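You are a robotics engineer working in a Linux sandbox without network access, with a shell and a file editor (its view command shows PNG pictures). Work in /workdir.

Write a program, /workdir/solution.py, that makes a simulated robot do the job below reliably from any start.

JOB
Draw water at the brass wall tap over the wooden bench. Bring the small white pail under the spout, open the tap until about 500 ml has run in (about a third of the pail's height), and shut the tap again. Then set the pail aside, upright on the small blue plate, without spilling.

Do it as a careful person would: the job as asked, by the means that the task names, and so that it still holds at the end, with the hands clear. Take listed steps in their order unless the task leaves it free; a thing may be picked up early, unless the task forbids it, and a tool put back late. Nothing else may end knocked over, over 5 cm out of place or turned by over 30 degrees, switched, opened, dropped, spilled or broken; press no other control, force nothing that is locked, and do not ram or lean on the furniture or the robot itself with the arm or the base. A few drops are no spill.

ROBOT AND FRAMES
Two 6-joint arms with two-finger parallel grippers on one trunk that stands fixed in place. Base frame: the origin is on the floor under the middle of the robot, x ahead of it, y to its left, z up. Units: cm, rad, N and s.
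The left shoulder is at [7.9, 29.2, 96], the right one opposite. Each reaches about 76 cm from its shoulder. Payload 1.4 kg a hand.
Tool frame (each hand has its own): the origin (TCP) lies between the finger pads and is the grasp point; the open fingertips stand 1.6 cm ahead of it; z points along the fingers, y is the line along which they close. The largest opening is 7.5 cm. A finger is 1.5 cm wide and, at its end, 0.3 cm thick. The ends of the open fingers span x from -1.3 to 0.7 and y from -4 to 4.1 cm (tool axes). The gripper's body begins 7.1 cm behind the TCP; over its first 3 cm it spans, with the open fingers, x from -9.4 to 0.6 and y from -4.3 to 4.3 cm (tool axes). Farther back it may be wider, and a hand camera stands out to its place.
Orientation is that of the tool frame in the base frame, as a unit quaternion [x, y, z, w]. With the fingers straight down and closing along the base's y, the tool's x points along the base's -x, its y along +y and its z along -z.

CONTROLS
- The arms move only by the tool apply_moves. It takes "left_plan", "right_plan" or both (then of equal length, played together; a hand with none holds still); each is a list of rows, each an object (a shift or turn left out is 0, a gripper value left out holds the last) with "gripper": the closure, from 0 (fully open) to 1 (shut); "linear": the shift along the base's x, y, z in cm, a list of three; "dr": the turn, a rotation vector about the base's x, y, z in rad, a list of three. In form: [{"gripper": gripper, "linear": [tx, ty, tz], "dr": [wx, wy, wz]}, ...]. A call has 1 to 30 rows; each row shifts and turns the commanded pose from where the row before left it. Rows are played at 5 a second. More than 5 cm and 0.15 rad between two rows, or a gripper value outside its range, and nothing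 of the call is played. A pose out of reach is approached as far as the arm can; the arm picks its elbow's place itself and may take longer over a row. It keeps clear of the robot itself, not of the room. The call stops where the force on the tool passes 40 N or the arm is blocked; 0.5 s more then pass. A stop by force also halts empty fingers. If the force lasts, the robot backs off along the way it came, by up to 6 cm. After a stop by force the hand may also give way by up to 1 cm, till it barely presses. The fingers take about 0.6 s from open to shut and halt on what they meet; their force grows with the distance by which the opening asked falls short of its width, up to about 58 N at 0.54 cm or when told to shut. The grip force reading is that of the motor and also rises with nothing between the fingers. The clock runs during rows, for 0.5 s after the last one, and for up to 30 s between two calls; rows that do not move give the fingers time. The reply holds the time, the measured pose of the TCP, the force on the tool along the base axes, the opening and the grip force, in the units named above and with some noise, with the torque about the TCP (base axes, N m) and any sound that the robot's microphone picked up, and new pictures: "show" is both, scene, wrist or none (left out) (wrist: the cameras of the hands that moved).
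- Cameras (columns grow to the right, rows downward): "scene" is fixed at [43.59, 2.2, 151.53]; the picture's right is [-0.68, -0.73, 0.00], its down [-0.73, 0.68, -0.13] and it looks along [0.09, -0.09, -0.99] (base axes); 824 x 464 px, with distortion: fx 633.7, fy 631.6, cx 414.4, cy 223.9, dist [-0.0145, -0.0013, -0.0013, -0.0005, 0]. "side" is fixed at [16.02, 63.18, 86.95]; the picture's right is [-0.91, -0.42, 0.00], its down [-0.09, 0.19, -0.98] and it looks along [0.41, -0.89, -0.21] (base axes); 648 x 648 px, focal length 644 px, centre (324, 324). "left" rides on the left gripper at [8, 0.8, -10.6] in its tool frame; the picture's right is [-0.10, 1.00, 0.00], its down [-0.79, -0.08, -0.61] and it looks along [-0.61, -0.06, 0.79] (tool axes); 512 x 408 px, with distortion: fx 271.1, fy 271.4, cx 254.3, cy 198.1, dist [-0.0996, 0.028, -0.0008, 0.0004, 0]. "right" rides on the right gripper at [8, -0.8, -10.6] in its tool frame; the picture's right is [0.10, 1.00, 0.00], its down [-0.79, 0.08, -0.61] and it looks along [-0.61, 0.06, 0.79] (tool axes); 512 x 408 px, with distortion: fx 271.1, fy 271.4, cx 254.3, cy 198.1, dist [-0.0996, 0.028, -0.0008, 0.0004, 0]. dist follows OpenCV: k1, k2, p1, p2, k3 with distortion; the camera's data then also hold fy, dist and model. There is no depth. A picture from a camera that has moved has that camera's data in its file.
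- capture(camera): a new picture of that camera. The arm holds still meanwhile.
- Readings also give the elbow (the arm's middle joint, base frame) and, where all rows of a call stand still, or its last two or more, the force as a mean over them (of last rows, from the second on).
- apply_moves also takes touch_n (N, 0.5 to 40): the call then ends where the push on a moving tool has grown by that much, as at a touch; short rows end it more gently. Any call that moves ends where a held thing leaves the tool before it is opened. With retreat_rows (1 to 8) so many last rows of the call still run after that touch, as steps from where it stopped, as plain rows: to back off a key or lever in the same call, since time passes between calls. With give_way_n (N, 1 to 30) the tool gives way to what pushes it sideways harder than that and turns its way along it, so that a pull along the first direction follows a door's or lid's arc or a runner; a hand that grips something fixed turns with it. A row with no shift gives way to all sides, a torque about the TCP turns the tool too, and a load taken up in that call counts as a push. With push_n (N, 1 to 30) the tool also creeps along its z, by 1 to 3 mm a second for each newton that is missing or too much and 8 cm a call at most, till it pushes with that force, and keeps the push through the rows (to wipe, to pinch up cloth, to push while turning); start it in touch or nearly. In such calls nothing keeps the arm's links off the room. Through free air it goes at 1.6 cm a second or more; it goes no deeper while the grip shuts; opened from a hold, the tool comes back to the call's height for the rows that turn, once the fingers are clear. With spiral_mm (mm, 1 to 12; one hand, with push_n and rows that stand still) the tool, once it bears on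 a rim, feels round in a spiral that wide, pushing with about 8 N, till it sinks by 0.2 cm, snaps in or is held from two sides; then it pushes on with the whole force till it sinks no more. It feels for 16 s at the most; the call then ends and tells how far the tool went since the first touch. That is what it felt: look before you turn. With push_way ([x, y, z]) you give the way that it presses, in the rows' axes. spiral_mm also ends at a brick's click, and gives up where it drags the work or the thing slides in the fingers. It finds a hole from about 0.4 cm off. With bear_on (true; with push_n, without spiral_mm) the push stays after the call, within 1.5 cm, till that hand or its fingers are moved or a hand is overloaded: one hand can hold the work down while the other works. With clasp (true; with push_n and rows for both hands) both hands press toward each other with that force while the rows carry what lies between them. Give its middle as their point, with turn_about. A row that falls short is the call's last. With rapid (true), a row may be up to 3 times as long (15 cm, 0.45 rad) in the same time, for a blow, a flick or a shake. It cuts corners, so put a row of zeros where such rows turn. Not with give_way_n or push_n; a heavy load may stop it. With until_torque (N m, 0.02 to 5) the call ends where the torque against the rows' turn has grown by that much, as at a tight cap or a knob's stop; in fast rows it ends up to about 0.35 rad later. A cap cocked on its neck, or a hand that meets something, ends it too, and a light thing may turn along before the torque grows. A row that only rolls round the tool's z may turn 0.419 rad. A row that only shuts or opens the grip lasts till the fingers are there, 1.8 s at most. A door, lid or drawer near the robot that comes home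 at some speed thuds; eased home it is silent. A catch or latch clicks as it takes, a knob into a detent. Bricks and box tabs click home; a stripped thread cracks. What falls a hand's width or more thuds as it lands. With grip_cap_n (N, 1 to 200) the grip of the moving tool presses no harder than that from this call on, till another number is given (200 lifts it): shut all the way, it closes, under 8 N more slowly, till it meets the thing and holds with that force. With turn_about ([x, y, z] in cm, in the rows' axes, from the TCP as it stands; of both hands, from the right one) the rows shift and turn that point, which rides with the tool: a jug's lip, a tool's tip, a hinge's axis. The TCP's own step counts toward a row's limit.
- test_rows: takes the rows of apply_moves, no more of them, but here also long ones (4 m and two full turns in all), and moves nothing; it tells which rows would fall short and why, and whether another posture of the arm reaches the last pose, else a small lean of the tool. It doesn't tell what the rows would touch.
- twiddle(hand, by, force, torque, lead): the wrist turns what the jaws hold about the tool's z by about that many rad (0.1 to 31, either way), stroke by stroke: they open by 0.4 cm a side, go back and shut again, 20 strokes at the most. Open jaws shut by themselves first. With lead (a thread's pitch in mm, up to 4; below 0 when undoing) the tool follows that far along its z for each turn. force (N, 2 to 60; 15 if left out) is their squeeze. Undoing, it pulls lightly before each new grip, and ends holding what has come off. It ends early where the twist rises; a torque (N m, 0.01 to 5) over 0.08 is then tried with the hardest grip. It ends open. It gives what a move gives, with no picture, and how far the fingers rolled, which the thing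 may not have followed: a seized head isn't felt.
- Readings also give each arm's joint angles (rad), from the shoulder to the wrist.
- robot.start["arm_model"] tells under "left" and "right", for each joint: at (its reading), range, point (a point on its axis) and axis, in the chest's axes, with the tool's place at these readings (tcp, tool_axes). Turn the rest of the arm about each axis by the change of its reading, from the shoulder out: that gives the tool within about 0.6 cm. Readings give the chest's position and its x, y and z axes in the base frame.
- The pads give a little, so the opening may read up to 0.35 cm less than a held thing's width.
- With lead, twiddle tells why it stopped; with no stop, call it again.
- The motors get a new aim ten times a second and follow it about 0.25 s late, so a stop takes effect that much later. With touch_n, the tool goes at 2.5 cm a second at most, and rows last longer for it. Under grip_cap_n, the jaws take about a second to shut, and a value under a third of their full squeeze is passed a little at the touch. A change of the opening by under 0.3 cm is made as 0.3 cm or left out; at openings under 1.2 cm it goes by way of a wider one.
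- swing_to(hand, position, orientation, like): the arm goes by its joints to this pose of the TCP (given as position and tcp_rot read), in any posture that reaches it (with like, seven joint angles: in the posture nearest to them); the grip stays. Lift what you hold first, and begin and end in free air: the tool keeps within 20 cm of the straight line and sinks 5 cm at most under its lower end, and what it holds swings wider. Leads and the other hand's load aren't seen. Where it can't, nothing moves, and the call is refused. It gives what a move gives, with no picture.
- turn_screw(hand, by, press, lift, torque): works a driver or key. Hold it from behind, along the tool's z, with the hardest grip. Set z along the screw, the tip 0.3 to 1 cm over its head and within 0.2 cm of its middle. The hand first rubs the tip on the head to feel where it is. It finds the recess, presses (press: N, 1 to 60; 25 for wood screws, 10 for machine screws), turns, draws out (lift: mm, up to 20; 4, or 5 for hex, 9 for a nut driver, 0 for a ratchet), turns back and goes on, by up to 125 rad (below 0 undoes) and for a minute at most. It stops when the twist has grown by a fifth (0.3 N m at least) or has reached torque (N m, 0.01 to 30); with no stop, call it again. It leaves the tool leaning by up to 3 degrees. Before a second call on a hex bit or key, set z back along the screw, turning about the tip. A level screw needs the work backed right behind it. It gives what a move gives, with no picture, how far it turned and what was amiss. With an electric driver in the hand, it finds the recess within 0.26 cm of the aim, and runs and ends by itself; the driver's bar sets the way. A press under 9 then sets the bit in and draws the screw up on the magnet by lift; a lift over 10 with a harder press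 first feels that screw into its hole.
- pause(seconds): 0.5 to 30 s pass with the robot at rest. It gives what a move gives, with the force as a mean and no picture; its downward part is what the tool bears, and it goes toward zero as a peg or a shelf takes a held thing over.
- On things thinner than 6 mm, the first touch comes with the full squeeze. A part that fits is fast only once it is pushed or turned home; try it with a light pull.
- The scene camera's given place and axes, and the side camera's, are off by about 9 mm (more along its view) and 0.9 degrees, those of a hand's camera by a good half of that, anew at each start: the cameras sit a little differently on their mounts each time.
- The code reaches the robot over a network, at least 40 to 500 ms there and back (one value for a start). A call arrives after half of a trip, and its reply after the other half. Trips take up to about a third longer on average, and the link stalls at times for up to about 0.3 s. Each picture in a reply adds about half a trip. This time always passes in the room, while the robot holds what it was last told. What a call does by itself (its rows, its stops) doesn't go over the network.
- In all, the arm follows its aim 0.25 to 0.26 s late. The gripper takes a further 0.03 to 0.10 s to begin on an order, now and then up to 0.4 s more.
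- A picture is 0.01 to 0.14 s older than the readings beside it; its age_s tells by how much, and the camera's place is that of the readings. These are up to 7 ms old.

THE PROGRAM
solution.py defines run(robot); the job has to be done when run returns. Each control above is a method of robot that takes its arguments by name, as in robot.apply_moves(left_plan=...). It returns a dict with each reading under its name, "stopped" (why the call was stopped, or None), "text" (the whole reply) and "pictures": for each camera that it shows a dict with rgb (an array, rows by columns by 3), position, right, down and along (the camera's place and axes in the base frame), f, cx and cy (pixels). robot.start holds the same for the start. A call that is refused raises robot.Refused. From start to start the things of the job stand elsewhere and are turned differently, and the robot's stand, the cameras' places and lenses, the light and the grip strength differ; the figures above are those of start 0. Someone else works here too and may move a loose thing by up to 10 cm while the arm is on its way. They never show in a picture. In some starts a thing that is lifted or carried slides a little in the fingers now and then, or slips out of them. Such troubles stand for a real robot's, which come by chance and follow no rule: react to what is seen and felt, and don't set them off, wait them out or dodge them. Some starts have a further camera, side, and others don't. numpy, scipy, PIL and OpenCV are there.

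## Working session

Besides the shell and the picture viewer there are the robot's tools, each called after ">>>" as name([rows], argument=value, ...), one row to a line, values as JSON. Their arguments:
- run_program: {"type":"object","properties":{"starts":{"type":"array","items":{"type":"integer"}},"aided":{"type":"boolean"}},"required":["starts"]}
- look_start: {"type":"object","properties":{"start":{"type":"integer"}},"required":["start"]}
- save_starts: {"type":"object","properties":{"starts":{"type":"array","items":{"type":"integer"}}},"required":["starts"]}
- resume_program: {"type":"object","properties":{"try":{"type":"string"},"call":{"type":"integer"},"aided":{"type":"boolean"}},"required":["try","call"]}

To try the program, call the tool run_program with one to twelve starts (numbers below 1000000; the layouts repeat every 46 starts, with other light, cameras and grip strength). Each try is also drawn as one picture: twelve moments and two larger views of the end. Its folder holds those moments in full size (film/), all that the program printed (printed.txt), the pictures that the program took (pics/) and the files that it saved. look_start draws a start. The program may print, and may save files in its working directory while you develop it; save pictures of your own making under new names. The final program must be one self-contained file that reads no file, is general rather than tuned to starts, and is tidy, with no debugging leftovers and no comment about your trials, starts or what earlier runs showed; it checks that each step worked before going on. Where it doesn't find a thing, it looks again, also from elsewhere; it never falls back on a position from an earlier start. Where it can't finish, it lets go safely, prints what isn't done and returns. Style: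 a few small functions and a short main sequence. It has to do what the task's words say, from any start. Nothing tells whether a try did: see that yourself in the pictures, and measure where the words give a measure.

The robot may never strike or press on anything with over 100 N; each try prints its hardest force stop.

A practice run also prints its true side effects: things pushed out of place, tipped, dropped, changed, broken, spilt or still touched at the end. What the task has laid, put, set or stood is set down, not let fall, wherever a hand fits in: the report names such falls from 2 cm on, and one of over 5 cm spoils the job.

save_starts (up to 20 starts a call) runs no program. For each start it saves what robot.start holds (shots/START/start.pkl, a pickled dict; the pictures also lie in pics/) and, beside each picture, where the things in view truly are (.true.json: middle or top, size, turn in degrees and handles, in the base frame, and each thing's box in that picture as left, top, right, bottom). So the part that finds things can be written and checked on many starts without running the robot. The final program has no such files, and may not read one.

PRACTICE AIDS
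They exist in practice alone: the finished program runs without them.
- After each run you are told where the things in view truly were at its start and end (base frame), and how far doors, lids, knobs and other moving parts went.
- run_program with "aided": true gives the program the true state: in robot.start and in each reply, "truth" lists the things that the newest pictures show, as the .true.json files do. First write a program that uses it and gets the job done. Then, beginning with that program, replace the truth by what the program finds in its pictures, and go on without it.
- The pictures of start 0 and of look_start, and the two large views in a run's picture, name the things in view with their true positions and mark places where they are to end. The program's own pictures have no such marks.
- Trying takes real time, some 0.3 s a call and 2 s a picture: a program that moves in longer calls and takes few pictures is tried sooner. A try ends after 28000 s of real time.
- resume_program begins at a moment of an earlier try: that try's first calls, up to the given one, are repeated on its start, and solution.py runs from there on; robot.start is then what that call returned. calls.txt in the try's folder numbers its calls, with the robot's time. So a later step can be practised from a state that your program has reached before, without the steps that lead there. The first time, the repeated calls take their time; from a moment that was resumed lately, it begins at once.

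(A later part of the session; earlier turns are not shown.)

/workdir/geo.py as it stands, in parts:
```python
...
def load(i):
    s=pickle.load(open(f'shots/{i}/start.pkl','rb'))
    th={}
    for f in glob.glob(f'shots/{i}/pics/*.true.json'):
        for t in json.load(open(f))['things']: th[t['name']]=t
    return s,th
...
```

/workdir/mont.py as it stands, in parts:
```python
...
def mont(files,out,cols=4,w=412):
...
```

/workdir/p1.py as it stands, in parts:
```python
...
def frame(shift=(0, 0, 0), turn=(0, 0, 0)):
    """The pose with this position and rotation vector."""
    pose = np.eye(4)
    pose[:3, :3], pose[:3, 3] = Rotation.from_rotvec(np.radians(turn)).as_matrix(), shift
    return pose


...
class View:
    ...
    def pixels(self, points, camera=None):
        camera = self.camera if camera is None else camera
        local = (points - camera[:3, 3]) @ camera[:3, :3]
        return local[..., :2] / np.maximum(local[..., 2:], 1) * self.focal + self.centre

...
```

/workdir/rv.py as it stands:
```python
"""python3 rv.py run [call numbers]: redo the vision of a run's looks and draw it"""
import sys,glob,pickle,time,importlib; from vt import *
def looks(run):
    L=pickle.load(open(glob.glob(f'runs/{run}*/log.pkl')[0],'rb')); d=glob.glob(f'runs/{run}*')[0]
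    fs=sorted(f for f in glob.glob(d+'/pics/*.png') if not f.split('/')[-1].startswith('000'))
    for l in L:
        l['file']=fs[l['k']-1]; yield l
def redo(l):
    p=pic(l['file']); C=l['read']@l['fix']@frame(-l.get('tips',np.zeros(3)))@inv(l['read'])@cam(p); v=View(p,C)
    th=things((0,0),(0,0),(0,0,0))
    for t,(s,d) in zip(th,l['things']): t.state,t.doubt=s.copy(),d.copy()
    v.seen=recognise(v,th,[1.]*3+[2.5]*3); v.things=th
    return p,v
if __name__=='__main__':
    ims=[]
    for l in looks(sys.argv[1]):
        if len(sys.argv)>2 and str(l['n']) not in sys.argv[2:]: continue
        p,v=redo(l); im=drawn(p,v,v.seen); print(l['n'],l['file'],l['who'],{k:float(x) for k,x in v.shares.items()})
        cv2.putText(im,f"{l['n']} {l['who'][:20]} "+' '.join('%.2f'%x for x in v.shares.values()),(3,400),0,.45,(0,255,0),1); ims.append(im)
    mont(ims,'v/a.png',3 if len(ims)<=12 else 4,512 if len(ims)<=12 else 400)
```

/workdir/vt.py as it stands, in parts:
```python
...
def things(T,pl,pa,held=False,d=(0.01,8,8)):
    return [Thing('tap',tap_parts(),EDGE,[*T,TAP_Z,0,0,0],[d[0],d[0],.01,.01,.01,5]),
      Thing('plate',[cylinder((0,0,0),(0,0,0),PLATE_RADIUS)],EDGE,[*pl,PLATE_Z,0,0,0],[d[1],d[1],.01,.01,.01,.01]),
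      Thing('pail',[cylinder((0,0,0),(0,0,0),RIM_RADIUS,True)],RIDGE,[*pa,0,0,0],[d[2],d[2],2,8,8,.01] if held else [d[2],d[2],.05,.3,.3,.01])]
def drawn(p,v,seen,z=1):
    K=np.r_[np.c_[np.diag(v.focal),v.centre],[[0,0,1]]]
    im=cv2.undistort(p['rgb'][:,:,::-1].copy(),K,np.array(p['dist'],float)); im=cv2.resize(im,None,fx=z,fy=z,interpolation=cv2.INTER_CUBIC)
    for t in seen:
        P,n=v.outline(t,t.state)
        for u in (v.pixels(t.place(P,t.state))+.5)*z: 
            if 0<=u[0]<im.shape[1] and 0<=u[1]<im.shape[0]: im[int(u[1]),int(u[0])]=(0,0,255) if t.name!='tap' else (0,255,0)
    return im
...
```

```bash
cd /workdir && cat > eh.py <<'E'
import numpy as np
from numpy.linalg import norm, inv
from scipy.spatial.transform import Rotation
from scipy.optimize import least_squares
np.set_printoptions(precision=2, suppress=True, linewidth=220)
def fk(m,q):
    R=np.eye(3);t=np.zeros(3)
    for a,p,q0,qi in zip(m['axis'],m['point'],m['at'],q):
        a=np.array(a);p=np.array(p); Rj=Rotation.from_rotvec(a*(qi-q0)).as_matrix()
        t=R@(p-Rj@p)+t; R=R@Rj
    return R@np.array(m['tcp'])+t+[0,0,96], R@np.array(m['tool_axes']).T
def ik(m,P,A,q0):
    idx=[0,1,3,4,5,6]; q=np.array(q0,float)
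    def f(x):
        q[idx]=x; p,a=fk(m,q); return np.r_[p-P,30*Rotation.from_matrix(a@A.T).as_rotvec()]
    q[idx]=least_squares(f,q[idx]).x; return q
def tool(heading,tilt): return Rotation.from_euler('z',heading,degrees=True)*Rotation.from_euler('y',180-tilt,degrees=True)
class H:
    def __init__(s, robot, side='left', cmd=None):
        s.robot, s.side, s.r = robot, side, robot.start
        s.cmd = np.array(s.p() if cmd is None else cmd, float); s.f = open('log.txt', 'w'); s.cR = s.R(); s.m = ARM[side]
    def p(s): return np.array(s.r[s.side + '_position'])
    def R(s): return Rotation.from_quat(s.r[s.side + '_tcp_rot'])
    def show(s, tag, p0):
        q = np.array(s.r[s.side + '_joint angles']); idx=[0,1,3,4,5,6]
        dq = ik(s.m, s.cmd, s.cR.as_matrix(), q) - ik(s.m, s.p(), s.R().as_matrix(), q)
        print(tag, 't%.0f' % s.r['clock'], 'p', s.p().round(1), 'mv', (s.p() - p0).round(1), 'lag', (s.cmd - s.p()).round(1), '%.1f' % norm(s.cmd - s.p()), 'dq', np.degrees(dq)[idx].round(1), 'F', np.round(s.r[s.side + '_ft_force']), 'el %.2f' % q[3], (s.r['stopped'] or '')[:48], file=s.f, flush=True)
    def swing(s, p, R):
        p0 = s.p(); s.r = s.robot.swing_to(hand=s.side, position=list(p), orientation=R.as_quat().tolist(), like=s.r[s.side + '_joint angles']); s.cmd, s.cR = np.array(p, float), R; s.show('swing', p0)
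    def mv(s, d, n, dr=(0, 0, 0), tag='', **k):
        p0, R0 = s.p(), s.R()
        s.r = s.robot.apply_moves(**{s.side + '_plan': [{'linear': (np.array(d) / n).tolist(), 'dr': (np.radians(dr) / n).tolist()}] * n}, **k)
        s.cmd += d; s.cR = Rotation.from_rotvec(np.radians(dr)) * s.cR
        s.show(tag + ' %s/%d' % (np.array(d, float), n), p0)
        if s.r['stopped']: s.cmd, s.cR = p0.copy(), R0
        return s.r['stopped']
E
python3 - <<'E' >> eh.py
import pickle
s=pickle.load(open('shots/2/start.pkl','rb')); m=s['arm_model']
print('ARM =',{k:{a:m[k][a] for a in ('axis','point','at','tcp','tool_axes')} for k in m})
E
cat eh.py - > solution.py <<'E'
def run(robot):
    h = H(robot, cmd=(59.1, -0.3, 63.9))
    h.mv((-1,1,-2), 6, dr=(8,9,0), tag='down')
    h.mv((-10,4,0), 12, tag='out')
    h.mv((0,0,8), 8, tag='up')
    h.swing((50, 5, 68), tool(-20, 58))
    h.mv((0,0,0), 10, tag='still')
    for i in range(8): h.mv((0,0,0.5), 3, tag='up')
    for i in range(8): h.mv((0,0,-0.5), 3, tag='dn')
    for i in range(4): h.mv((0,0,0), 3, dr=(-1,-2.8,0), tag='tiltup')
    for i in range(6): h.mv((0,0,0.5), 3, tag='up')
    for i in range(3): h.mv((0,0,-1), 6, tag='dn')
    for i in range(3): h.mv((0,0,1), 6, tag='up')
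    h.mv((0,0,0), 25, tag='still')
E
```

```text
(no output)
```

>>> resume_program(try="runs/017_start2", call=113, aided=true)

```text
start 2: the program ran to its end; ended at 288 s after 38 calls; force stops 0; side effects: side plate was pushed out of place; small berry pail is still touched; picture: runs/019_start2/film.png
truly, at the start (base frame, cm): small berry pail middle [45.6, -20.1, 52.0], turned 44.0 degrees; side plate middle [42.6, 4.6, 46.2], turned -122.0 degrees; shower flow control middle [58.9, -27.5, 104.0], turned to 0.0 degrees (shut 0.0, open 90.0); tap head middle [59.1, -5.0, 73.5], turned to 0.0 degrees (shut 0.0, open 85.0)
truly, at the end (base frame, cm): small berry pail middle [43.5, 2.8, 61.3], turned 98.0 degrees; side plate middle [49.5, 15.5, 46.2], turned -117.0 degrees; tap head middle [59.1, -5.0, 73.5], turned to -0.0 degrees (shut 0.0, open 85.0); shower flow control middle [58.9, -27.5, 104.0], turned to 0.0 degrees (shut 0.0, open 90.0); dining bench middle [44.0, -19.9, 22.5], turned -90.0 degrees
truly, parts that move: shower flow control turns from 0 (shut) to 90 (open) degrees: 0 at the start, 0 to 0 on the way, 0 at the end; tap head turns from 0 (shut) to 85 (open) degrees: 0 at the start, 0 to 0 on the way, -0 at the end
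```

```bash
cd /workdir && cat runs/019_start2/log.txt | sed -E 's/ +/ /g; s/\[ /[/g; s/ \]/]/g'
```

```text
down [-1. 1. -2.]/6 t227 p [54.6 3.4 55.4] mv [-1.4 1.3 -1.4] lag [3.5 -2.8 6.5] 7.9 dq [1. -7.6 -7.2 16.8 1. -0.1] F [1. -1. -11.] el 1.38 
out [-10. 4. 0.]/12 t230 p [44.3 8. 55.6] mv [-10.3 4.5 0.3] lag [3.8 -3.3 6.3] 8.0 dq [1.3 -11.5 -2.7 13.7 1.1 1.3] F [2. 0. -12.] el 1.92 
up [0. 0. 8.]/8 t232 p [45. 7.4 64.] mv [0.7 -0.6 8.4] lag [3.1 -2.7 5.9] 7.2 dq [1. -10.2 -5.9 16.9 0.8 1.3] F [2. -1. -13.] el 2.11 
swing t234 p [46.7 7.7 63.9] mv [1.7 0.4 -0.1] lag [3.3 -2.7 4.1] 5.9 dq [0.2 -2. -1.2 -7.2 -0.7 1.7] F [-3. 2. -3.] el 2.02 
still [0. 0. 0.]/10 t236 p [46.7 7.7 63.9] mv [0. -0. 0.] lag [3.3 -2.7 4.1] 5.9 dq [0.2 -2. -1.3 -7. -0.7 1.7] F [-1. 0. -5.] el 2.02 
up [0. 0. 0.5]/3 t238 p [46.6 7.8 63.8] mv [-0.1 0.1 -0.1] lag [3.4 -2.8 4.7] 6.4 dq [0.2 -3. -0.7 -7.1 -0.8 1.6] F [1. -1. -9.] el 2.02 
up [0. 0. 0.5]/3 t239 p [46.2 8. 63.9] mv [-0.4 0.2 0.] lag [3.8 -3. 5.1] 7.0 dq [0.2 -3.5 -1.1 -6.7 -0.7 1.7] F [2. 0. -12.] el 2.04 
up [0. 0. 0.5]/3 t240 p [46.3 7.9 64.4] mv [0.1 -0.1 0.5] lag [3.7 -2.9 5.1] 6.9 dq [0.2 -3.6 -0.9 -6.7 -0.8 1.6] F [2. -1. -12.] el 2.04 
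up [0. 0. 0.5]/3 t242 p [46.4 7.9 64.9] mv [0. -0. 0.6] lag [3.6 -2.9 5.1] 6.9 dq [0.2 -3.5 -0.9 -6.8 -0.7 1.7] F [3. -1. -14.] el 2.05 
up [0. 0. 0.5]/3 t243 p [46.4 7.8 65.5] mv [0. -0.1 0.5] lag [3.6 -2.8 5.] 6.8 dq [0.1 -3.4 -0.9 -6.9 -0.8 1.7] F [2. -0. -13.] el 2.06 
up [0. 0. 0.5]/3 t244 p [46.3 7.9 65.9] mv [-0.1 0.1 0.4] lag [3.7 -2.9 5.1] 7.0 dq [0.1 -3.4 -1.2 -6.7 -0.7 1.7] F [3. -2. -12.] el 2.07 
up [0. 0. 0.5]/3 t246 p [46.4 7.8 66.4] mv [0.1 -0.1 0.5] lag [3.6 -2.8 5.] 6.8 dq [0.1 -3.4 -1. -7. -0.7 1.7] F [3. -1. -13.] el 2.07 
up [0. 0. 0.5]/3 t247 p [46.5 7.8 67.] mv [0.1 -0. 0.6] lag [3.5 -2.8 5.] 6.7 dq [0.1 -3.3 -1. -6.9 -0.8 1.7] F [2. -1. -13.] el 2.08 
dn [0. 0. -0.5]/3 t248 p [46.3 7.8 66.9] mv [-0.1 0.1 -0.1] lag [3.7 -2.8 4.6] 6.5 dq [0.1 -2.3 -1.5 -7.5 -0.7 1.8] F [0. 0. -8.] el 2.08 
dn [0. 0. -0.5]/3 t250 p [46.4 7.8 66.8] mv [0. -0. -0.1] lag [3.6 -2.8 4.2] 6.2 dq [0.1 -1.5 -1.8 -7.9 -0.8 1.7] F [-2. 2. -4.] el 2.08 
dn [0. 0. -0.5]/3 t251 p [46.3 7.8 66.4] mv [-0. -0. -0.4] lag [3.7 -2.8 4.1] 6.2 dq [0. -1.4 -1.9 -7.9 -0.8 1.8] F [-2. 2. -3.] el 2.07 
dn [0. 0. -0.5]/3 t252 p [46.3 7.8 65.8] mv [-0. 0. -0.6] lag [3.7 -2.8 4.2] 6.3 dq [0.1 -1.6 -1.7 -8. -0.7 1.7] F [-1. 2. -3.] el 2.06 
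dn [0. 0. -0.5]/3 t254 p [46.4 7.8 65.4] mv [0.1 -0. -0.4] lag [3.6 -2.8 4.2] 6.2 dq [0.1 -1.6 -1.5 -8.2 -0.8 1.6] F [-1. 1. -4.] el 2.05 
dn [0. 0. -0.5]/3 t255 p [46.3 7.8 64.8] mv [-0.1 0. -0.5] lag [3.7 -2.8 4.2] 6.3 dq [0. -1.6 -1.7 -8. -0.8 1.7] F [-2. 2. -4.] el 2.05 
dn [0. 0. -0.5]/3 t256 p [46.3 7.8 64.4] mv [0.1 -0. -0.4] lag [3.7 -2.8 4.1] 6.2 dq [0.1 -1.5 -1.6 -8.2 -0.8 1.6] F [-3. 2. -4.] el 2.04 
dn [0. 0. -0.5]/3 t257 p [46.3 7.8 63.9] mv [-0. 0. -0.5] lag [3.7 -2.8 4.1] 6.2 dq [0.1 -1.6 -1.7 -7.8 -0.6 1.8] F [-1. 2. -2.] el 2.03 
tiltup [0. 0. 0.]/3 t259 p [46.7 7.5 63.7] mv [0.4 -0.3 -0.1] lag [3.3 -2.5 4.3] 6.0 dq [0.1 -1.8 -0.9 -8.3 -0.5 1.5] F [1. -0. -6.] el 2.04 
tiltup [0. 0. 0.]/3 t260 p [46.6 7.6 63.5] mv [-0. 0.1 -0.2] lag [3.4 -2.6 4.5] 6.2 dq [0.1 -1.7 -1. -8.9 -0.7 1.4] F [0. -0. -4.] el 2.06 
tiltup [0. 0. 0.]/3 t261 p [46.7 7.5 63.3] mv [0. -0.1 -0.2] lag [3.3 -2.5 4.7] 6.3 dq [0.1 -1.6 -0.9 -9.7 -0.4 1.3] F [1. -0. -6.] el 2.06 
tiltup [0. 0. 0.]/3 t263 p [46.7 7.5 62.9] mv [0. -0. -0.3] lag [3.3 -2.5 5.1] 6.5 dq [0.2 -1.6 -0.8 -10.5 -0. 1.4] F [2. -1. -6.] el 2.06 
up [0. 0. 0.5]/3 t264 p [46.2 7.9 62.7] mv [-0.5 0.4 -0.2] lag [3.8 -2.9 5.8] 7.5 dq [0.2 -2.6 -1.1 -9.9 -0.2 1.4] F [2. -1. -11.] el 2.08 
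up [0. 0. 0.5]/3 t265 p [46. 8. 62.8] mv [-0.2 0.1 0.1] lag [4. -3. 6.2] 8.0 dq [0.2 -3.4 -1. -9.5 -0.1 1.3] F [1. -1. -13.] el 2.09 
up [0. 0. 0.5]/3 t267 p [46.1 7.9 63.4] mv [0.1 -0.1 0.6] lag [3.9 -2.9 6.1] 7.8 dq [0.1 -3.4 -1. -9.1 -0.3 1.4] F [0. -0. -13.] el 2.10 
up [0. 0. 0.5]/3 t268 p [46.3 7.7 64.] mv [0.2 -0.1 0.6] lag [3.7 -2.7 6.] 7.5 dq [0.2 -3.3 -0.8 -8.9 -0.1 1.5] F [2. -1. -12.] el 2.11 
up [0. 0. 0.5]/3 t269 p [46.2 7.8 64.5] mv [-0.1 0. 0.5] lag [3.8 -2.8 6.] 7.6 dq [0.1 -3.3 -1. -8.9 -0.1 1.4] F [2. -1. -13.] el 2.12 
up [0. 0. 0.5]/3 t271 p [46.2 7.8 65.] mv [-0. 0.1 0.4] lag [3.8 -2.8 6.] 7.7 dq [0.2 -3.4 -1.1 -8.8 -0. 1.4] F [2. -0. -12.] el 2.13 
dn [0. 0. -1.]/6 t273 p [46.4 7.7 64.9] mv [0.2 -0.1 -0.] lag [3.6 -2.7 5.1] 6.8 dq [0.2 -1.4 -1.7 -9.9 -0.1 1.4] F [0. 0. -1.] el 2.13 
dn [0. 0. -1.]/6 t274 p [46.3 7.7 63.8] mv [-0.1 -0. -1.1] lag [3.7 -2.7 5.2] 6.9 dq [0.1 -1.4 -1.6 -10.3 -0.1 1.5] F [-2. 1. -0.] el 2.10 
dn [0. 0. -1.]/6 t276 p [46.4 7.7 62.8] mv [0. -0. -1.] lag [3.6 -2.7 5.2] 6.9 dq [0.1 -1.5 -1.5 -10.3 -0.3 1.3] F [-1. 0. -3.] el 2.08 
up [0. 0. 1.]/6 t278 p [46. 8. 62.8] mv [-0.3 0.3 -0.1] lag [4. -3. 6.2] 8.0 dq [0.1 -3.5 -1. -9.2 -0.4 1.5] F [2. -1. -13.] el 2.09 
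up [0. 0. 1.]/6 t280 p [46.2 7.8 63.9] mv [0.2 -0.2 1.2] lag [3.8 -2.8 6.1] 7.7 dq [0.1 -3.6 -0.9 -8.5 -0.4 1.6] F [1. -1. -14.] el 2.11 
up [0. 0. 1.]/6 t282 p [46.2 7.8 64.9] mv [-0. 0. 1.] lag [3.8 -2.8 6.1] 7.7 dq [0.1 -3.7 -1. -8.3 -0.3 1.7] F [2. -1. -12.] el 2.13 
still [0. 0. 0.]/25 t288 p [46.2 7.8 64.9] mv [-0. -0. 0.] lag [3.8 -2.8 6.1] 7.7 dq [0. -3.6 -1.1 -8.3 -0.4 1.7] F [2. 1. -12.] el 2.13 
```

```bash
cd /workdir && cat > reach.py <<'E'
import pickle,numpy as np
from p1 import *
import kin
M=pickle.load(open('shots/0/start.pkl','rb'))['arm_model']
def aim(position, heading, tilt): return frame(position, (0, 0, heading)) @ frame(turn=(0, 180 - tilt, 0))
def bearing(w): return np.degrees(np.arctan2(w[1],w[0]))
PINCH=frame((2, 6.2, -3.2), (-5.7, 0, 0)) @ aim((0,0,0), 0, 53)
def elbow(T,side='left'):
    q,e=kin.ik(M[side],T[:3,3],T[:3,:3],[0.5,1.6,0,1.2,-0.6,1.57,0.1] if side=='left' else [-0.5,1.6,0,1.2,-0.6,1.57,-0.1]); return q[3] if e<0.05 else -e
def pose(S,e,d,lean,floor,dh=13,clear=1.5):
    u=np.array([np.cos(np.radians(e)),np.sin(np.radians(e))]); place=S+d*u
    s=np.radians(abs(lean)); z=floor+clear+14*np.cos(s)+5.6*np.sin(s)
    h=bearing(place-[7.9,29.2])+dh
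    return frame((*place,z),lean*np.cross((0,0,1),(*-u,0)))@frame(turn=(0,0,h))
if __name__=='__main__':
  for S in ([64.2,0],):
    S=np.array(S)
    for floor in (47.3,):
      for e in (160,140,120,100):
        for dh in (0,13,25,35):
          o=f'e{e} dh{dh:2d}: '
          for d,lean in ((9,25),(7,25),(5,25),(5,16),(5,0),(3.7,0),(3.7,-18)):
              o+=f' d{d} l{lean}: {elbow(pose(S,e,d,lean,floor,dh)@PINCH):5.2f}'
          print(o)
E
python3 reach.py
```

```text
e160 dh 0:  d9 l25:  0.75 d7 l25: -0.16 d5 l25: -1.71 d5 l16:  0.49 d5 l0:  0.97 d3.7 l0:  0.83 d3.7 l-18:  1.05
e160 dh13:  d9 l25:  0.98 d7 l25:  0.74 d5 l25: -0.25 d5 l16:  0.83 d5 l0:  1.13 d3.7 l0:  1.01 d3.7 l-18:  1.15
e160 dh25:  d9 l25:  1.08 d7 l25:  0.88 d5 l25:  0.56 d5 l16:  0.95 d5 l0:  1.21 d3.7 l0:  1.11 d3.7 l-18:  1.22
e160 dh35:  d9 l25:  1.10 d7 l25:  0.90 d5 l25:  0.61 d5 l16:  0.98 d5 l0:  1.24 d3.7 l0:  1.14 d3.7 l-18:  1.24
e140 dh 0:  d9 l25:  0.81 d7 l25:  0.42 d5 l25: -1.38 d5 l16:  0.57 d5 l0:  0.96 d3.7 l0:  0.82 d3.7 l-18:  0.97
e140 dh13:  d9 l25:  1.02 d7 l25:  0.80 d5 l25:  0.35 d5 l16:  0.86 d5 l0:  1.12 d3.7 l0:  1.01 d3.7 l-18:  1.11
e140 dh25:  d9 l25:  1.11 d7 l25:  0.91 d5 l25:  0.63 d5 l16:  0.97 d5 l0:  1.20 d3.7 l0:  1.10 d3.7 l-18:  1.19
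e140 dh35:  d9 l25:  1.13 d7 l25:  0.93 d5 l25:  0.67 d5 l16:  1.00 d5 l0:  1.23 d3.7 l0:  1.13 d3.7 l-18:  1.23
e120 dh 0:  d9 l25:  0.85 d7 l25:  0.57 d5 l25: -0.80 d5 l16:  0.61 d5 l0:  0.88 d3.7 l0:  0.75 d3.7 l-18:  0.84
e120 dh13:  d9 l25:  1.04 d7 l25:  0.86 d5 l25:  0.58 d5 l16:  0.88 d5 l0:  1.06 d3.7 l0:  0.96 d3.7 l-18:  1.02
e120 dh25:  d9 l25:  1.12 d7 l25:  0.96 d5 l25:  0.75 d5 l16:  0.98 d5 l0:  1.15 d3.7 l0:  1.06 d3.7 l-18:  1.13
e120 dh35:  d9 l25:  1.13 d7 l25:  0.98 d5 l25:  0.77 d5 l16:  1.00 d5 l0:  1.18 d3.7 l0:  1.09 d3.7 l-18:  1.18
e100 dh 0:  d9 l25:  0.84 d7 l25:  0.65 d5 l25: -0.10 d5 l16:  0.61 d5 l0:  0.72 d3.7 l0:  0.60 d3.7 l-18:  0.61
e100 dh13:  d9 l25:  1.02 d7 l25:  0.89 d5 l25:  0.73 d5 l16:  0.86 d5 l0:  0.94 d3.7 l0:  0.86 d3.7 l-18:  0.88
e100 dh25:  d9 l25:  1.10 d7 l25:  0.98 d5 l25:  0.84 d5 l16:  0.96 d5 l0:  1.04 d3.7 l0:  0.97 d3.7 l-18:  1.02
e100 dh35:  d9 l25:  1.11 d7 l25:  0.99 d5 l25:  0.86 d5 l16:  0.98 d5 l0:  1.07 d3.7 l0:  1.01 d3.7 l-18:  1.09
```

```bash
cd /workdir && cat mont.py && cat > wl.py <<'E'
from rv import *
ims=[]
for run,ns in (('016_start2',(87,105,111,129,143)),('016_start3',(78,97,102,121,135)),('017_start2',(71,89,113)),('016_start4',(209,234))):
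    for l in looks(run):
        if l['n'] not in ns: continue
        p,v=redo(l); im=drawn(p,v,[]); u=v.pixels(v.things[2].at).astype(int)
        c=cv2.copyMakeBorder(im,100,100,100,100,0)[u[1]+20:u[1]+200,u[0]+10:u[0]+190]
        c=cv2.resize(c,(360,360),interpolation=cv2.INTER_CUBIC); cv2.putText(c,f"{run} {l['n']}",(3,350),0,.5,(0,255,0),1); ims.append(c)
mont(ims,'v/a.png',5,360)
E
grep -n "LOOK" runs/016_start4/log.txt | sed -n '38,60p' | cut -c1-60; python3 wl.py
```

```text
import cv2,numpy as np,sys
def mont(files,out,cols=4,w=412):
    ims=[]
    for f in files:
        im=cv2.imread(f) if isinstance(f,str) else f
        if im is None: im=np.zeros((10,10,3),np.uint8)
        h=int(im.shape[0]*w/im.shape[1]); im=cv2.resize(im,(w,h),interpolation=cv2.INTER_AREA if w<im.shape[1] else cv2.INTER_CUBIC)
        if isinstance(f,str): cv2.putText(im,f[-34:],(3,12),0,0.4,(0,255,0),1)
        ims.append(im)
    H=max(i.shape[0] for i in ims)
    ims=[np.pad(i,((0,H-i.shape[0]),(0,0),(0,0))) for i in ims]
    while len(ims)%cols: ims.append(ims[0]*0)
    cv2.imwrite(out,np.vstack([np.hstack(ims[i:i+cols]) for i in range(0,len(ims),cols)]))
if __name__=='__main__':
    mont(sys.argv[4:],sys.argv[1],int(sys.argv[2]),int(sys.argv[3]))
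334:LOOK 182 right t365.1 hold<fill {'tap': 0.93, 'plate': 0
343:LOOK 186 right t370.8 hold<fill {'tap': 0.91, 'plate': 0
352:LOOK 190 right t378.0 hold<fill {'tap': 0.93, 'plate': 0
359:LOOK 193 right t384.4 draw<fill {'tap': 0.83, 'plate': 0
364:LOOK 195 right t387.7 draw<fill {'tap': 0.74, 'plate': 0
392:LOOK 209 right t418.4 fill {'tap': 0.95, 'plate': 0.39, 
405:LOOK 215 right t427.1 hold<fill {'tap': 0.94, 'plate': 0
412:LOOK 218 right t433.2 draw<fill {'tap': 0.8, 'plate': 0.
417:LOOK 220 right t436.6 draw<fill {'tap': 0.76, 'plate': 0
445:LOOK 234 right t467.1 fill {'tap': 0.95, 'plate': 0.32, 
456:LOOK 239 right t474.3 hold<fill {'tap': 0.97, 'plate': 0
469:LOOK 245 right t484.5 hold<fill {'tap': 0.92, 'plate': 0
482:LOOK 251 right t492.1 hold<fill {'tap': 0.93, 'plate': 0
494:LOOK 256 right t500.8 clear {'tap': 0.88, 'plate': 0.65,
501:LOOK 259 right t507.4 set_down<clear {'tap': 0.37, 'plat
516:LOOK 266 right t522.9 survey<_run_code {'tap': 0.91, 'pl
525:LOOK 270 left t531.8 take<fetch {'tap': 0.33, 'plate': 0
530:LOOK 272 left t535.7 take<fetch {'tap': 0.26, 'plate': 0
547:LOOK 280 right t551.6 hold<take<fetch {'tap': 0.58, 'pla
556:LOOK 284 right t557.8 hold<take<fetch {'tap': 0.5, 'plat
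561:LOOK 286 right t561.5 serve {'tap': 0.15, 'plate': 0.73,
576:LOOK 293 right t576.2 hold<serve {'tap': 0.61, 'plate': 
583:LOOK 296 right t581.4 set_down<serve {'tap': 0.16, 'plat
```

View /workdir/v/a.png

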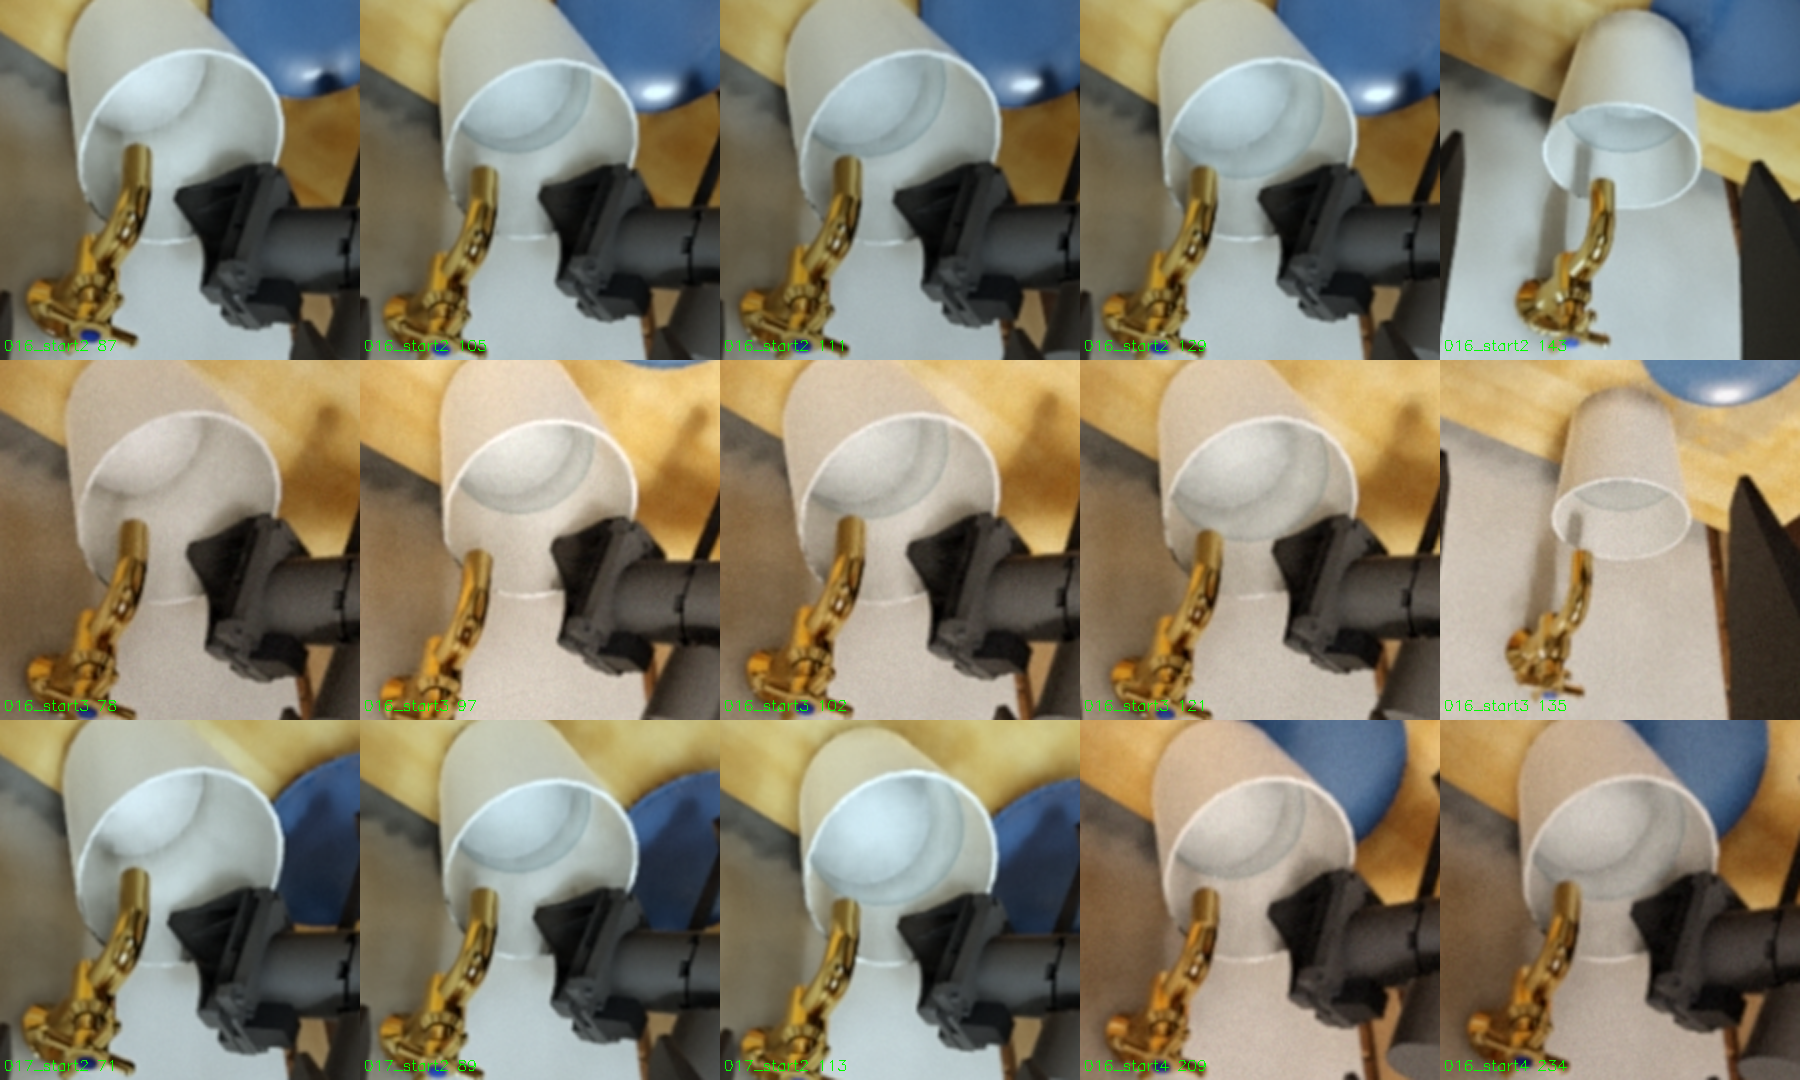

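```bash
cd /workdir && cat eh.py - > solution.py <<'E'
def run(robot):
    h = H(robot)
    h.mv((-1,1,-2), 6, dr=(8,9,0), tag='down')
    h.mv((-14,4,0), 12, tag='out')
    h.mv((0,0,12), 8, tag='up')
    h.swing((42, 0, 72), tool(0, 45))
    for i in range(4): h.mv((0,0,0), 10, dr=(-33,0,0), tag='pour')
    h.mv((0,0,0), 30, tag='still')
E
```

```text
(no output)
```

>>> resume_program(try="runs/017_start2", call=113, aided=true)

```text
start 2: the program crashed; ended at 233 s after 4 calls; force stops 0; side effects: side plate was pushed out of place; small berry pail is still touched; picture: runs/020_start2/film.png
truly, at the start (base frame, cm): small berry pail middle [45.6, -20.1, 52.0], turned 44.0 degrees; side plate middle [42.6, 4.6, 46.2], turned -122.0 degrees; shower flow control middle [58.9, -27.5, 104.0], turned to 0.0 degrees (shut 0.0, open 90.0); tap head middle [59.1, -5.0, 73.5], turned to 0.0 degrees (shut 0.0, open 85.0)
truly, at the end (base frame, cm): small berry pail middle [37.7, 2.2, 65.4], turned 94.0 degrees; side plate middle [49.5, 15.5, 46.2], turned -117.0 degrees; tap head middle [59.1, -5.0, 73.5], turned to -0.0 degrees (shut 0.0, open 85.0); shower flow control middle [58.9, -27.5, 104.0], turned to 0.0 degrees (shut 0.0, open 90.0); dining bench middle [44.0, -19.9, 22.5], turned -90.0 degrees
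truly, parts that move: shower flow control turns from 0 (shut) to 90 (open) degrees: 0 at the start, 0 to 0 on the way, 0 at the end; tap head turns from 0 (shut) to 85 (open) degrees: 0 at the start, 0 to 0 on the way, -0 at the end
Traceback (most recent call last):
  File "solution.py", line 43, in run
    h.swing((42, 0, 72), tool(0, 45))
    ~~~~~~~^^^^^^^^^^^^^^^^^^^^^^^^^^
  File "solution.py", line 29, in swing
    p0 = s.p(); s.r = s.robot.swing_to(hand=s.side, position=list(p), orientation=R.as_quat().tolist(), like=s.r[s.side + '_joint angles']); s.cmd, s.cR = np.array(p, float), R; s.show('swing', p0)
                      ~~~~~~~~~~~~~~~~^^^^^^^^^^^^^^^^^^^^^^^^^^^^^^^^^^^^^^^^^^^^^^^^^^^^^^^^^^^^^^^^^^^^^^^^^^^^^^^^^^^^^^^^^^^^^^^^^^^^^
Refused: it found no way there; nothing moved
```

>>> resume_program(try="runs/017_start2", call=95, aided=true)

```text
start 2: the program crashed; ended at 193 s after 4 calls; force stops 2, the hardest at 43 N; side effects: side plate was pushed out of place; small berry pail is still touched; picture: runs/021_start2/film.png
truly, at the start (base frame, cm): small berry pail middle [45.6, -20.1, 52.0], turned 44.0 degrees; side plate middle [42.6, 4.6, 46.2], turned -122.0 degrees; shower flow control middle [58.9, -27.5, 104.0], turned to 0.0 degrees (shut 0.0, open 90.0); tap head middle [59.1, -5.0, 73.5], turned to 0.0 degrees (shut 0.0, open 85.0)
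truly, at the end (base frame, cm): small berry pail middle [51.3, -0.7, 59.4], turned 100.0 degrees; side plate middle [49.5, 15.5, 46.2], turned -117.0 degrees; tap head middle [59.1, -5.0, 73.5], turned to -0.0 degrees (shut 0.0, open 85.0); shower flow control middle [58.9, -27.5, 104.0], turned to 0.0 degrees (shut 0.0, open 90.0); dining bench middle [44.0, -19.9, 22.5], turned -90.0 degrees
truly, parts that move: shower flow control turns from 0 (shut) to 90 (open) degrees: 0 at the start, 0 to 0 on the way, 0 at the end; tap head turns from 0 (shut) to 85 (open) degrees: 0 at the start, 0 to 42.8 on the way, -0 at the end
Traceback (most recent call last):
  File "solution.py", line 43, in run
    h.swing((42, 0, 72), tool(0, 45))
    ~~~~~~~^^^^^^^^^^^^^^^^^^^^^^^^^^
  File "solution.py", line 29, in swing
    p0 = s.p(); s.r = s.robot.swing_to(hand=s.side, position=list(p), orientation=R.as_quat().tolist(), like=s.r[s.side + '_joint angles']); s.cmd, s.cR = np.array(p, float), R; s.show('swing', p0)
                      ~~~~~~~~~~~~~~~~^^^^^^^^^^^^^^^^^^^^^^^^^^^^^^^^^^^^^^^^^^^^^^^^^^^^^^^^^^^^^^^^^^^^^^^^^^^^^^^^^^^^^^^^^^^^^^^^^^^^^
Refused: it found no way there; nothing moved
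```

```bash
cd /workdir && cat eh.py - > solution.py <<'E'
def run(robot):
    robot.apply_moves(right_plan=[{'linear': [-1, -2.5, 0.5]}] * 10)
    h = H(robot)
    h.mv((-1,1,-5), 6, dr=(8,9,0), tag='down')
    h.mv((-14,4,0), 12, tag='out')
    h.mv((0,8,16), 8, tag='up')
    h.mv((0,0,0), 10, dr=(-10,-40,0), tag='back')
    for i in range(4): h.mv((0,0,0), 10, dr=h.cR.apply([0,0,30]), tag='pour')
    h.mv((0,0,0), 30, tag='still')
E
```

```text
(no output)
```

>>> resume_program(try="runs/017_start2", call=113, aided=true)

```text
start 2: the program ran to its end; ended at 251 s after 10 calls; force stops 0; side effects: small berry pail tipped; spilled 123 ml or g; side plate was pushed out of place; small berry pail is still touched; something was spilt; picture: runs/022_start2/film.png
truly, at the start (base frame, cm): small berry pail middle [45.6, -20.1, 52.0], turned 44.0 degrees; side plate middle [42.6, 4.6, 46.2], turned -122.0 degrees; shower flow control middle [58.9, -27.5, 104.0], turned to 0.0 degrees (shut 0.0, open 90.0); tap head middle [59.1, -5.0, 73.5], turned to 0.0 degrees (shut 0.0, open 85.0)
truly, at the end (base frame, cm): small berry pail middle [41.6, 12.3, 65.0], turned 93.0 degrees; side plate middle [49.5, 15.5, 46.2], turned -117.0 degrees; tap head middle [59.1, -5.0, 73.5], turned to -0.0 degrees (shut 0.0, open 85.0); shower flow control middle [58.9, -27.5, 104.0], turned to 0.0 degrees (shut 0.0, open 90.0); shower heat control middle [58.9, -52.5, 104.0], turned to 0.0 degrees (shut 0.0, open 180.0)
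truly, parts that move: shower flow control turns from 0 (shut) to 90 (open) degrees: 0 at the start, 0 to 0 on the way, 0 at the end; tap head turns from 0 (shut) to 85 (open) degrees: 0 at the start, 0 to 0 on the way, -0 at the end; shower heat control turns from 0 (shut) to 180 (open) degrees: 0 at the start, 0 to 0 on the way, 0 at the end
```

>>> resume_program(try="runs/017_start2", call=95, aided=true)

```text
start 2: the program ran to its end; ended at 212 s after 10 calls; force stops 0; side effects: small berry pail tipped; side plate was pushed out of place; small berry pail is still touched; picture: runs/023_start2/film.png
truly, at the start (base frame, cm): small berry pail middle [45.6, -20.1, 52.0], turned 44.0 degrees; side plate middle [42.6, 4.6, 46.2], turned -122.0 degrees; shower flow control middle [58.9, -27.5, 104.0], turned to 0.0 degrees (shut 0.0, open 90.0); tap head middle [59.1, -5.0, 73.5], turned to 0.0 degrees (shut 0.0, open 85.0)
truly, at the end (base frame, cm): small berry pail middle [41.9, 11.5, 66.7], turned 93.0 degrees; side plate middle [49.5, 15.5, 46.2], turned -117.0 degrees; tap head middle [59.1, -5.0, 73.5], turned to -0.0 degrees (shut 0.0, open 85.0); shower flow control middle [58.9, -27.5, 104.0], turned to 0.0 degrees (shut 0.0, open 90.0); shower heat control middle [58.9, -52.5, 104.0], turned to 0.0 degrees (shut 0.0, open 180.0)
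truly, parts that move: shower flow control turns from 0 (shut) to 90 (open) degrees: 0 at the start, 0 to 0 on the way, 0 at the end; tap head turns from 0 (shut) to 85 (open) degrees: 0 at the start, 0 to 0 on the way, -0 at the end; shower heat control turns from 0 (shut) to 180 (open) degrees: 0 at the start, 0 to 0 on the way, 0 at the end
```

```bash
cd /workdir && cat runs/022_start2/log.txt | sed -E 's/ +/ /g; s/\[ /[/g; s/ \]/]/g'; python3 -c "
import cv2
a=cv2.imread('runs/022_start2/film.png'); cv2.imwrite('v/a.png',a[600:])"
```

```text
down [-1. 1. -5.]/6 t230 p [56.2 2.3 55.3] mv [0.3 0.2 -1.5] lag [-1.3 0.8 -3.5] 3.8 dq [0.4 4.9 -5.7 5.8 1.4 -0.8] F [-7. 5. 7.] el 1.27 
out [-14. 4. 0.]/12 t233 p [42.6 6.6 55.3] mv [-13.7 4.3 0.] lag [-1.6 0.5 -3.5] 3.9 dq [0.8 4.5 -4.5 5.2 0.6 0.9] F [1. -1. -7.] el 1.96 
up [0. 8. 16.]/8 t235 p [41.4 14.4 69.8] mv [-1.2 7.8 14.5] lag [-0.4 0.7 -2.] 2.2 dq [-0.7 4.3 -1.4 -1.1 -0.2 -1.6] F [1. -1. -13.] el 2.49 
back [0. 0. 0.]/10 t237 p [41.7 14.3 69.7] mv [0.4 -0.1 -0.1] lag [-0.8 0.8 -1.9] 2.2 dq [1.5 40.8 -12.5 -59.1 3.8 -5.3] F [2. -0. -6.] el 2.53 
pour [0. 0. 0.]/10 t240 p [41.6 14.2 70.] mv [-0.1 -0.1 0.2] lag [-0.6 0.9 -2.2] 2.5 dq [-2.5 40.8 -13.7 -57.8 -7. -11.9] F [-2. 3. -7.] el 2.52 
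pour [0. 0. 0.]/10 t241 p [42.1 13.8 70.1] mv [0.5 -0.3 0.1] lag [-1.1 1.3 -2.3] 2.9 dq [-1.8 41.8 -15.5 -56.3 -9.2 -32.3] F [-1. -1. -4.] el 2.48 
pour [0. 0. 0.]/10 t243 p [42.6 13.4 70.5] mv [0.5 -0.4 0.4] lag [-1.6 1.7 -2.7] 3.6 dq [-3. 44.7 -19. -54.6 -12.7 -55.4] F [-0. -0. -4.] el 2.44 
pour [0. 0. 0.]/10 t244 p [42.8 13.2 70.7] mv [0.2 -0.2 0.2] lag [-1.9 1.9 -2.9] 4.0 dq [-6.2 47.9 -23.1 -53.3 -17.2 -80.2] F [-0. -1. -4.] el 2.42 
still [0. 0. 0.]/30 t251 p [43. 13.1 70.8] mv [0.1 -0.1 0.1] lag [-2. 2. -3.1] 4.2 dq [-6.4 47.8 -22.7 -53.3 -17.8 -80.1] F [-1. -0. -5.] el 2.41 
```

View /workdir/v/a.png

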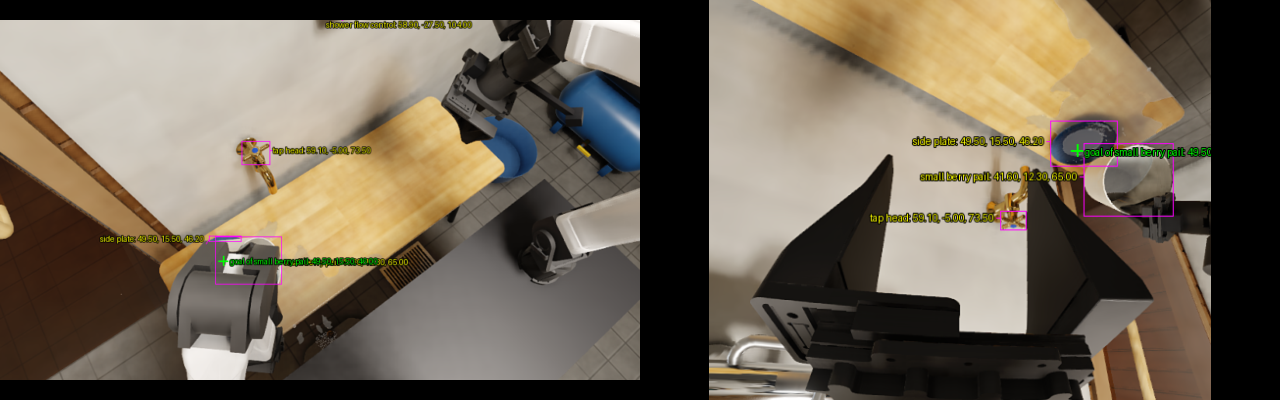

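```bash
cd /workdir && cat eh.py - > solution.py <<'E'
def run(robot):
    robot.apply_moves(right_plan=[{'linear': [-1, -2.5, 0.5]}] * 10)
    h = H(robot)
    h.mv((-1,1,-5), 6, dr=(8,9,0), tag='down')
    h.mv((-14,4,0), 12, tag='out')
    h.mv((-12,8,26), 14, dr=(0,45,0), tag='up')
    h.mv((-8,4,2), 14, dr=(14,50,0), tag='pour')
    h.mv((0,0,0), 10, dr=(8,28,0), tag='pour')
    print(h.R().apply([0,0,1]), file=h.f, flush=True)
    h.mv((0,0,0), 30, tag='still')
E
```

```text
(no output)
```

>>> resume_program(try="runs/017_start2", call=113, aided=true)

```text
start 2: the program ran to its end; ended at 249 s after 7 calls; force stops 0; side effects: small berry pail tipped; spilled 600 ml or g; side plate was pushed out of place; small berry pail is still touched; something was spilt; picture: runs/024_start2/film.png
truly, at the start (base frame, cm): small berry pail middle [45.6, -20.1, 52.0], turned 44.0 degrees; side plate middle [42.6, 4.6, 46.2], turned -122.0 degrees; shower flow control middle [58.9, -27.5, 104.0], turned to 0.0 degrees (shut 0.0, open 90.0); tap head middle [59.1, -5.0, 73.5], turned to 0.0 degrees (shut 0.0, open 85.0)
truly, at the end (base frame, cm): small berry pail middle [23.7, 10.6, 82.2], turned 96.0 degrees; side plate middle [49.5, 15.5, 46.2], turned -117.0 degrees; shower flow control middle [58.9, -27.5, 104.0], turned to 0.0 degrees (shut 0.0, open 90.0); shower heat control middle [58.9, -52.5, 104.0], turned to 0.0 degrees (shut 0.0, open 180.0); tap head middle [59.1, -5.0, 73.5], turned to -0.0 degrees (shut 0.0, open 85.0)
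truly, parts that move: shower flow control turns from 0 (shut) to 90 (open) degrees: 0 at the start, 0 to 0 on the way, 0 at the end; tap head turns from 0 (shut) to 85 (open) degrees: 0 at the start, 0 to 0 on the way, -0 at the end; shower heat control turns from 0 (shut) to 180 (open) degrees: 0 at the start, 0 to 0 on the way, 0 at the end
```

```bash
cd /workdir && cat runs/024_start2/log.txt | sed -E 's/ +/ /g; s/\[ /[/g; s/ \]/]/g'
```

```text
down [-1. 1. -5.]/6 t230 p [56.2 2.3 55.3] mv [0.3 0.2 -1.5] lag [-1.3 0.8 -3.5] 3.8 dq [0.4 4.9 -5.7 5.8 1.4 -0.8] F [-7. 5. 7.] el 1.27 
out [-14. 4. 0.]/12 t233 p [42.6 6.6 55.3] mv [-13.7 4.3 0.] lag [-1.6 0.5 -3.5] 3.9 dq [0.8 4.5 -4.5 5.2 0.6 0.9] F [1. -1. -7.] el 1.96 
up [-12. 8. 26.]/14 t236 p [31.3 14.7 81.8] mv [-11.3 8. 26.6] lag [-2.3 0.5 -4.] 4.7 dq [-1.1 9.5 0.1 -1.3 -4.9 -5.7] F [-1. -1. -10.] el 2.30 
pour [-8. 4. 2.]/14 t240 p [28.4 17.4 82.7] mv [-2.9 2.7 0.9] lag [-7.4 1.7 -2.9] 8.2 dq [-0.3 14.7 3.3 6.4 -5. -9.1] F [0. 2. -7.] el 1.83 
pour [0. 0. 0.]/10 t243 p [27.3 17.1 82.4] mv [-1.1 -0.3 -0.4] lag [-6.3 2. -2.6] 7.1 dq [0. 25. -5.1 15.9 -2.1 -8.6] F [3. 2. -3.] el 1.61 
[-0.67 -0.11 -0.74]
still [0. 0. 0.]/30 t249 p [27.3 17.1 82.4] mv [0. -0.1 0.] lag [-6.3 2.1 -2.6] 7.1 dq [0.1 24.9 -5.1 15.8 -1.7 -8.6] F [4. 0. -3.] el 1.61 
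```

>>> resume_program(try="runs/017_start2", call=95, aided=true)

```text
start 2: the program ran to its end; ended at 211 s after 7 calls; force stops 0; side effects: small berry pail tipped; spilled 358 ml or g; side plate was pushed out of place; small berry pail is still touched; something was spilt; picture: runs/025_start2/film.png
truly, at the start (base frame, cm): small berry pail middle [45.6, -20.1, 52.0], turned 44.0 degrees; side plate middle [42.6, 4.6, 46.2], turned -122.0 degrees; shower flow control middle [58.9, -27.5, 104.0], turned to 0.0 degrees (shut 0.0, open 90.0); tap head middle [59.1, -5.0, 73.5], turned to 0.0 degrees (shut 0.0, open 85.0)
truly, at the end (base frame, cm): small berry pail middle [23.0, 10.7, 84.0], turned 91.0 degrees; side plate middle [49.5, 15.5, 46.2], turned -117.0 degrees; shower flow control middle [58.9, -27.5, 104.0], turned to 0.0 degrees (shut 0.0, open 90.0); shower heat control middle [58.9, -52.5, 104.0], turned to 0.0 degrees (shut 0.0, open 180.0); tap head middle [59.1, -5.0, 73.5], turned to -0.0 degrees (shut 0.0, open 85.0)
truly, parts that move: shower flow control turns from 0 (shut) to 90 (open) degrees: 0 at the start, 0 to 0 on the way, 0 at the end; tap head turns from 0 (shut) to 85 (open) degrees: 0 at the start, 0 to 0 on the way, -0 at the end; shower heat control turns from 0 (shut) to 180 (open) degrees: 0 at the start, 0 to 0 on the way, 0 at the end
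```

>>> resume_program(try="runs/016_start3", call=102, aided=true)

```text
start 3: the program ran to its end; ended at 249 s after 7 calls; force stops 0; side effects: side plate tipped; small berry pail tipped; side plate on the floor; spilled 295 ml or g; side plate was pushed out of place; small berry pail is still touched; picture: runs/026_start3/film.png
truly, at the start (base frame, cm): small berry pail middle [44.9, -15.1, 52.0], turned -76.0 degrees; side plate middle [44.1, 4.1, 46.2], turned 177.0 degrees; tap head middle [69.1, 0.0, 73.5], turned to 0.0 degrees (shut 0.0, open 85.0)
truly, at the end (base frame, cm): small berry pail middle [31.5, 15.1, 87.7], turned -60.0 degrees; side plate middle [32.2, 4.3, 3.4], turned -20.0 degrees; tap head middle [69.1, 0.0, 73.5], turned to -0.0 degrees (shut 0.0, open 85.0)
truly, parts that move: tap head turns from 0 (shut) to 85 (open) degrees: 0 at the start, 0 to 45.6 on the way, -0 at the end; shower heat control turns from 0 (shut) to 180 (open) degrees: 0 at the start, 0 to 0 on the way, 0 at the end
```

```bash
cd /workdir && cat >> solution.py <<'E'
    robot.apply_moves(left_plan=[{'gripper': 0}])
    robot.pause(seconds=15)
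E
```

```text
(no output)
```

>>> resume_program(try="runs/017_start2", call=113, aided=true)

```text
start 2: the program ran to its end; ended at 267 s after 9 calls; force stops 0; side effects: small berry pail tipped; spilled 605 ml or g; side plate was pushed out of place; small berry pail is still touched; something was spilt; picture: runs/027_start2/film.png
truly, at the start (base frame, cm): small berry pail middle [45.6, -20.1, 52.0], turned 44.0 degrees; side plate middle [42.6, 4.6, 46.2], turned -122.0 degrees; shower flow control middle [58.9, -27.5, 104.0], turned to 0.0 degrees (shut 0.0, open 90.0); tap head middle [59.1, -5.0, 73.5], turned to 0.0 degrees (shut 0.0, open 85.0)
truly, at the end (base frame, cm): small berry pail middle [24.5, 10.4, 81.8], turned 102.0 degrees; side plate middle [49.5, 15.5, 46.2], turned -117.0 degrees; shower flow control middle [58.9, -27.5, 104.0], turned to 0.0 degrees (shut 0.0, open 90.0); shower heat control middle [58.9, -52.5, 104.0], turned to 0.0 degrees (shut 0.0, open 180.0); tap head middle [59.1, -5.0, 73.5], turned to -0.0 degrees (shut 0.0, open 85.0)
truly, parts that move: shower flow control turns from 0 (shut) to 90 (open) degrees: 0 at the start, 0 to 0 on the way, 0 at the end; tap head turns from 0 (shut) to 85 (open) degrees: 0 at the start, 0 to 0 on the way, -0 at the end; shower heat control turns from 0 (shut) to 180 (open) degrees: 0 at the start, 0 to 0 on the way, 0 at the end
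```

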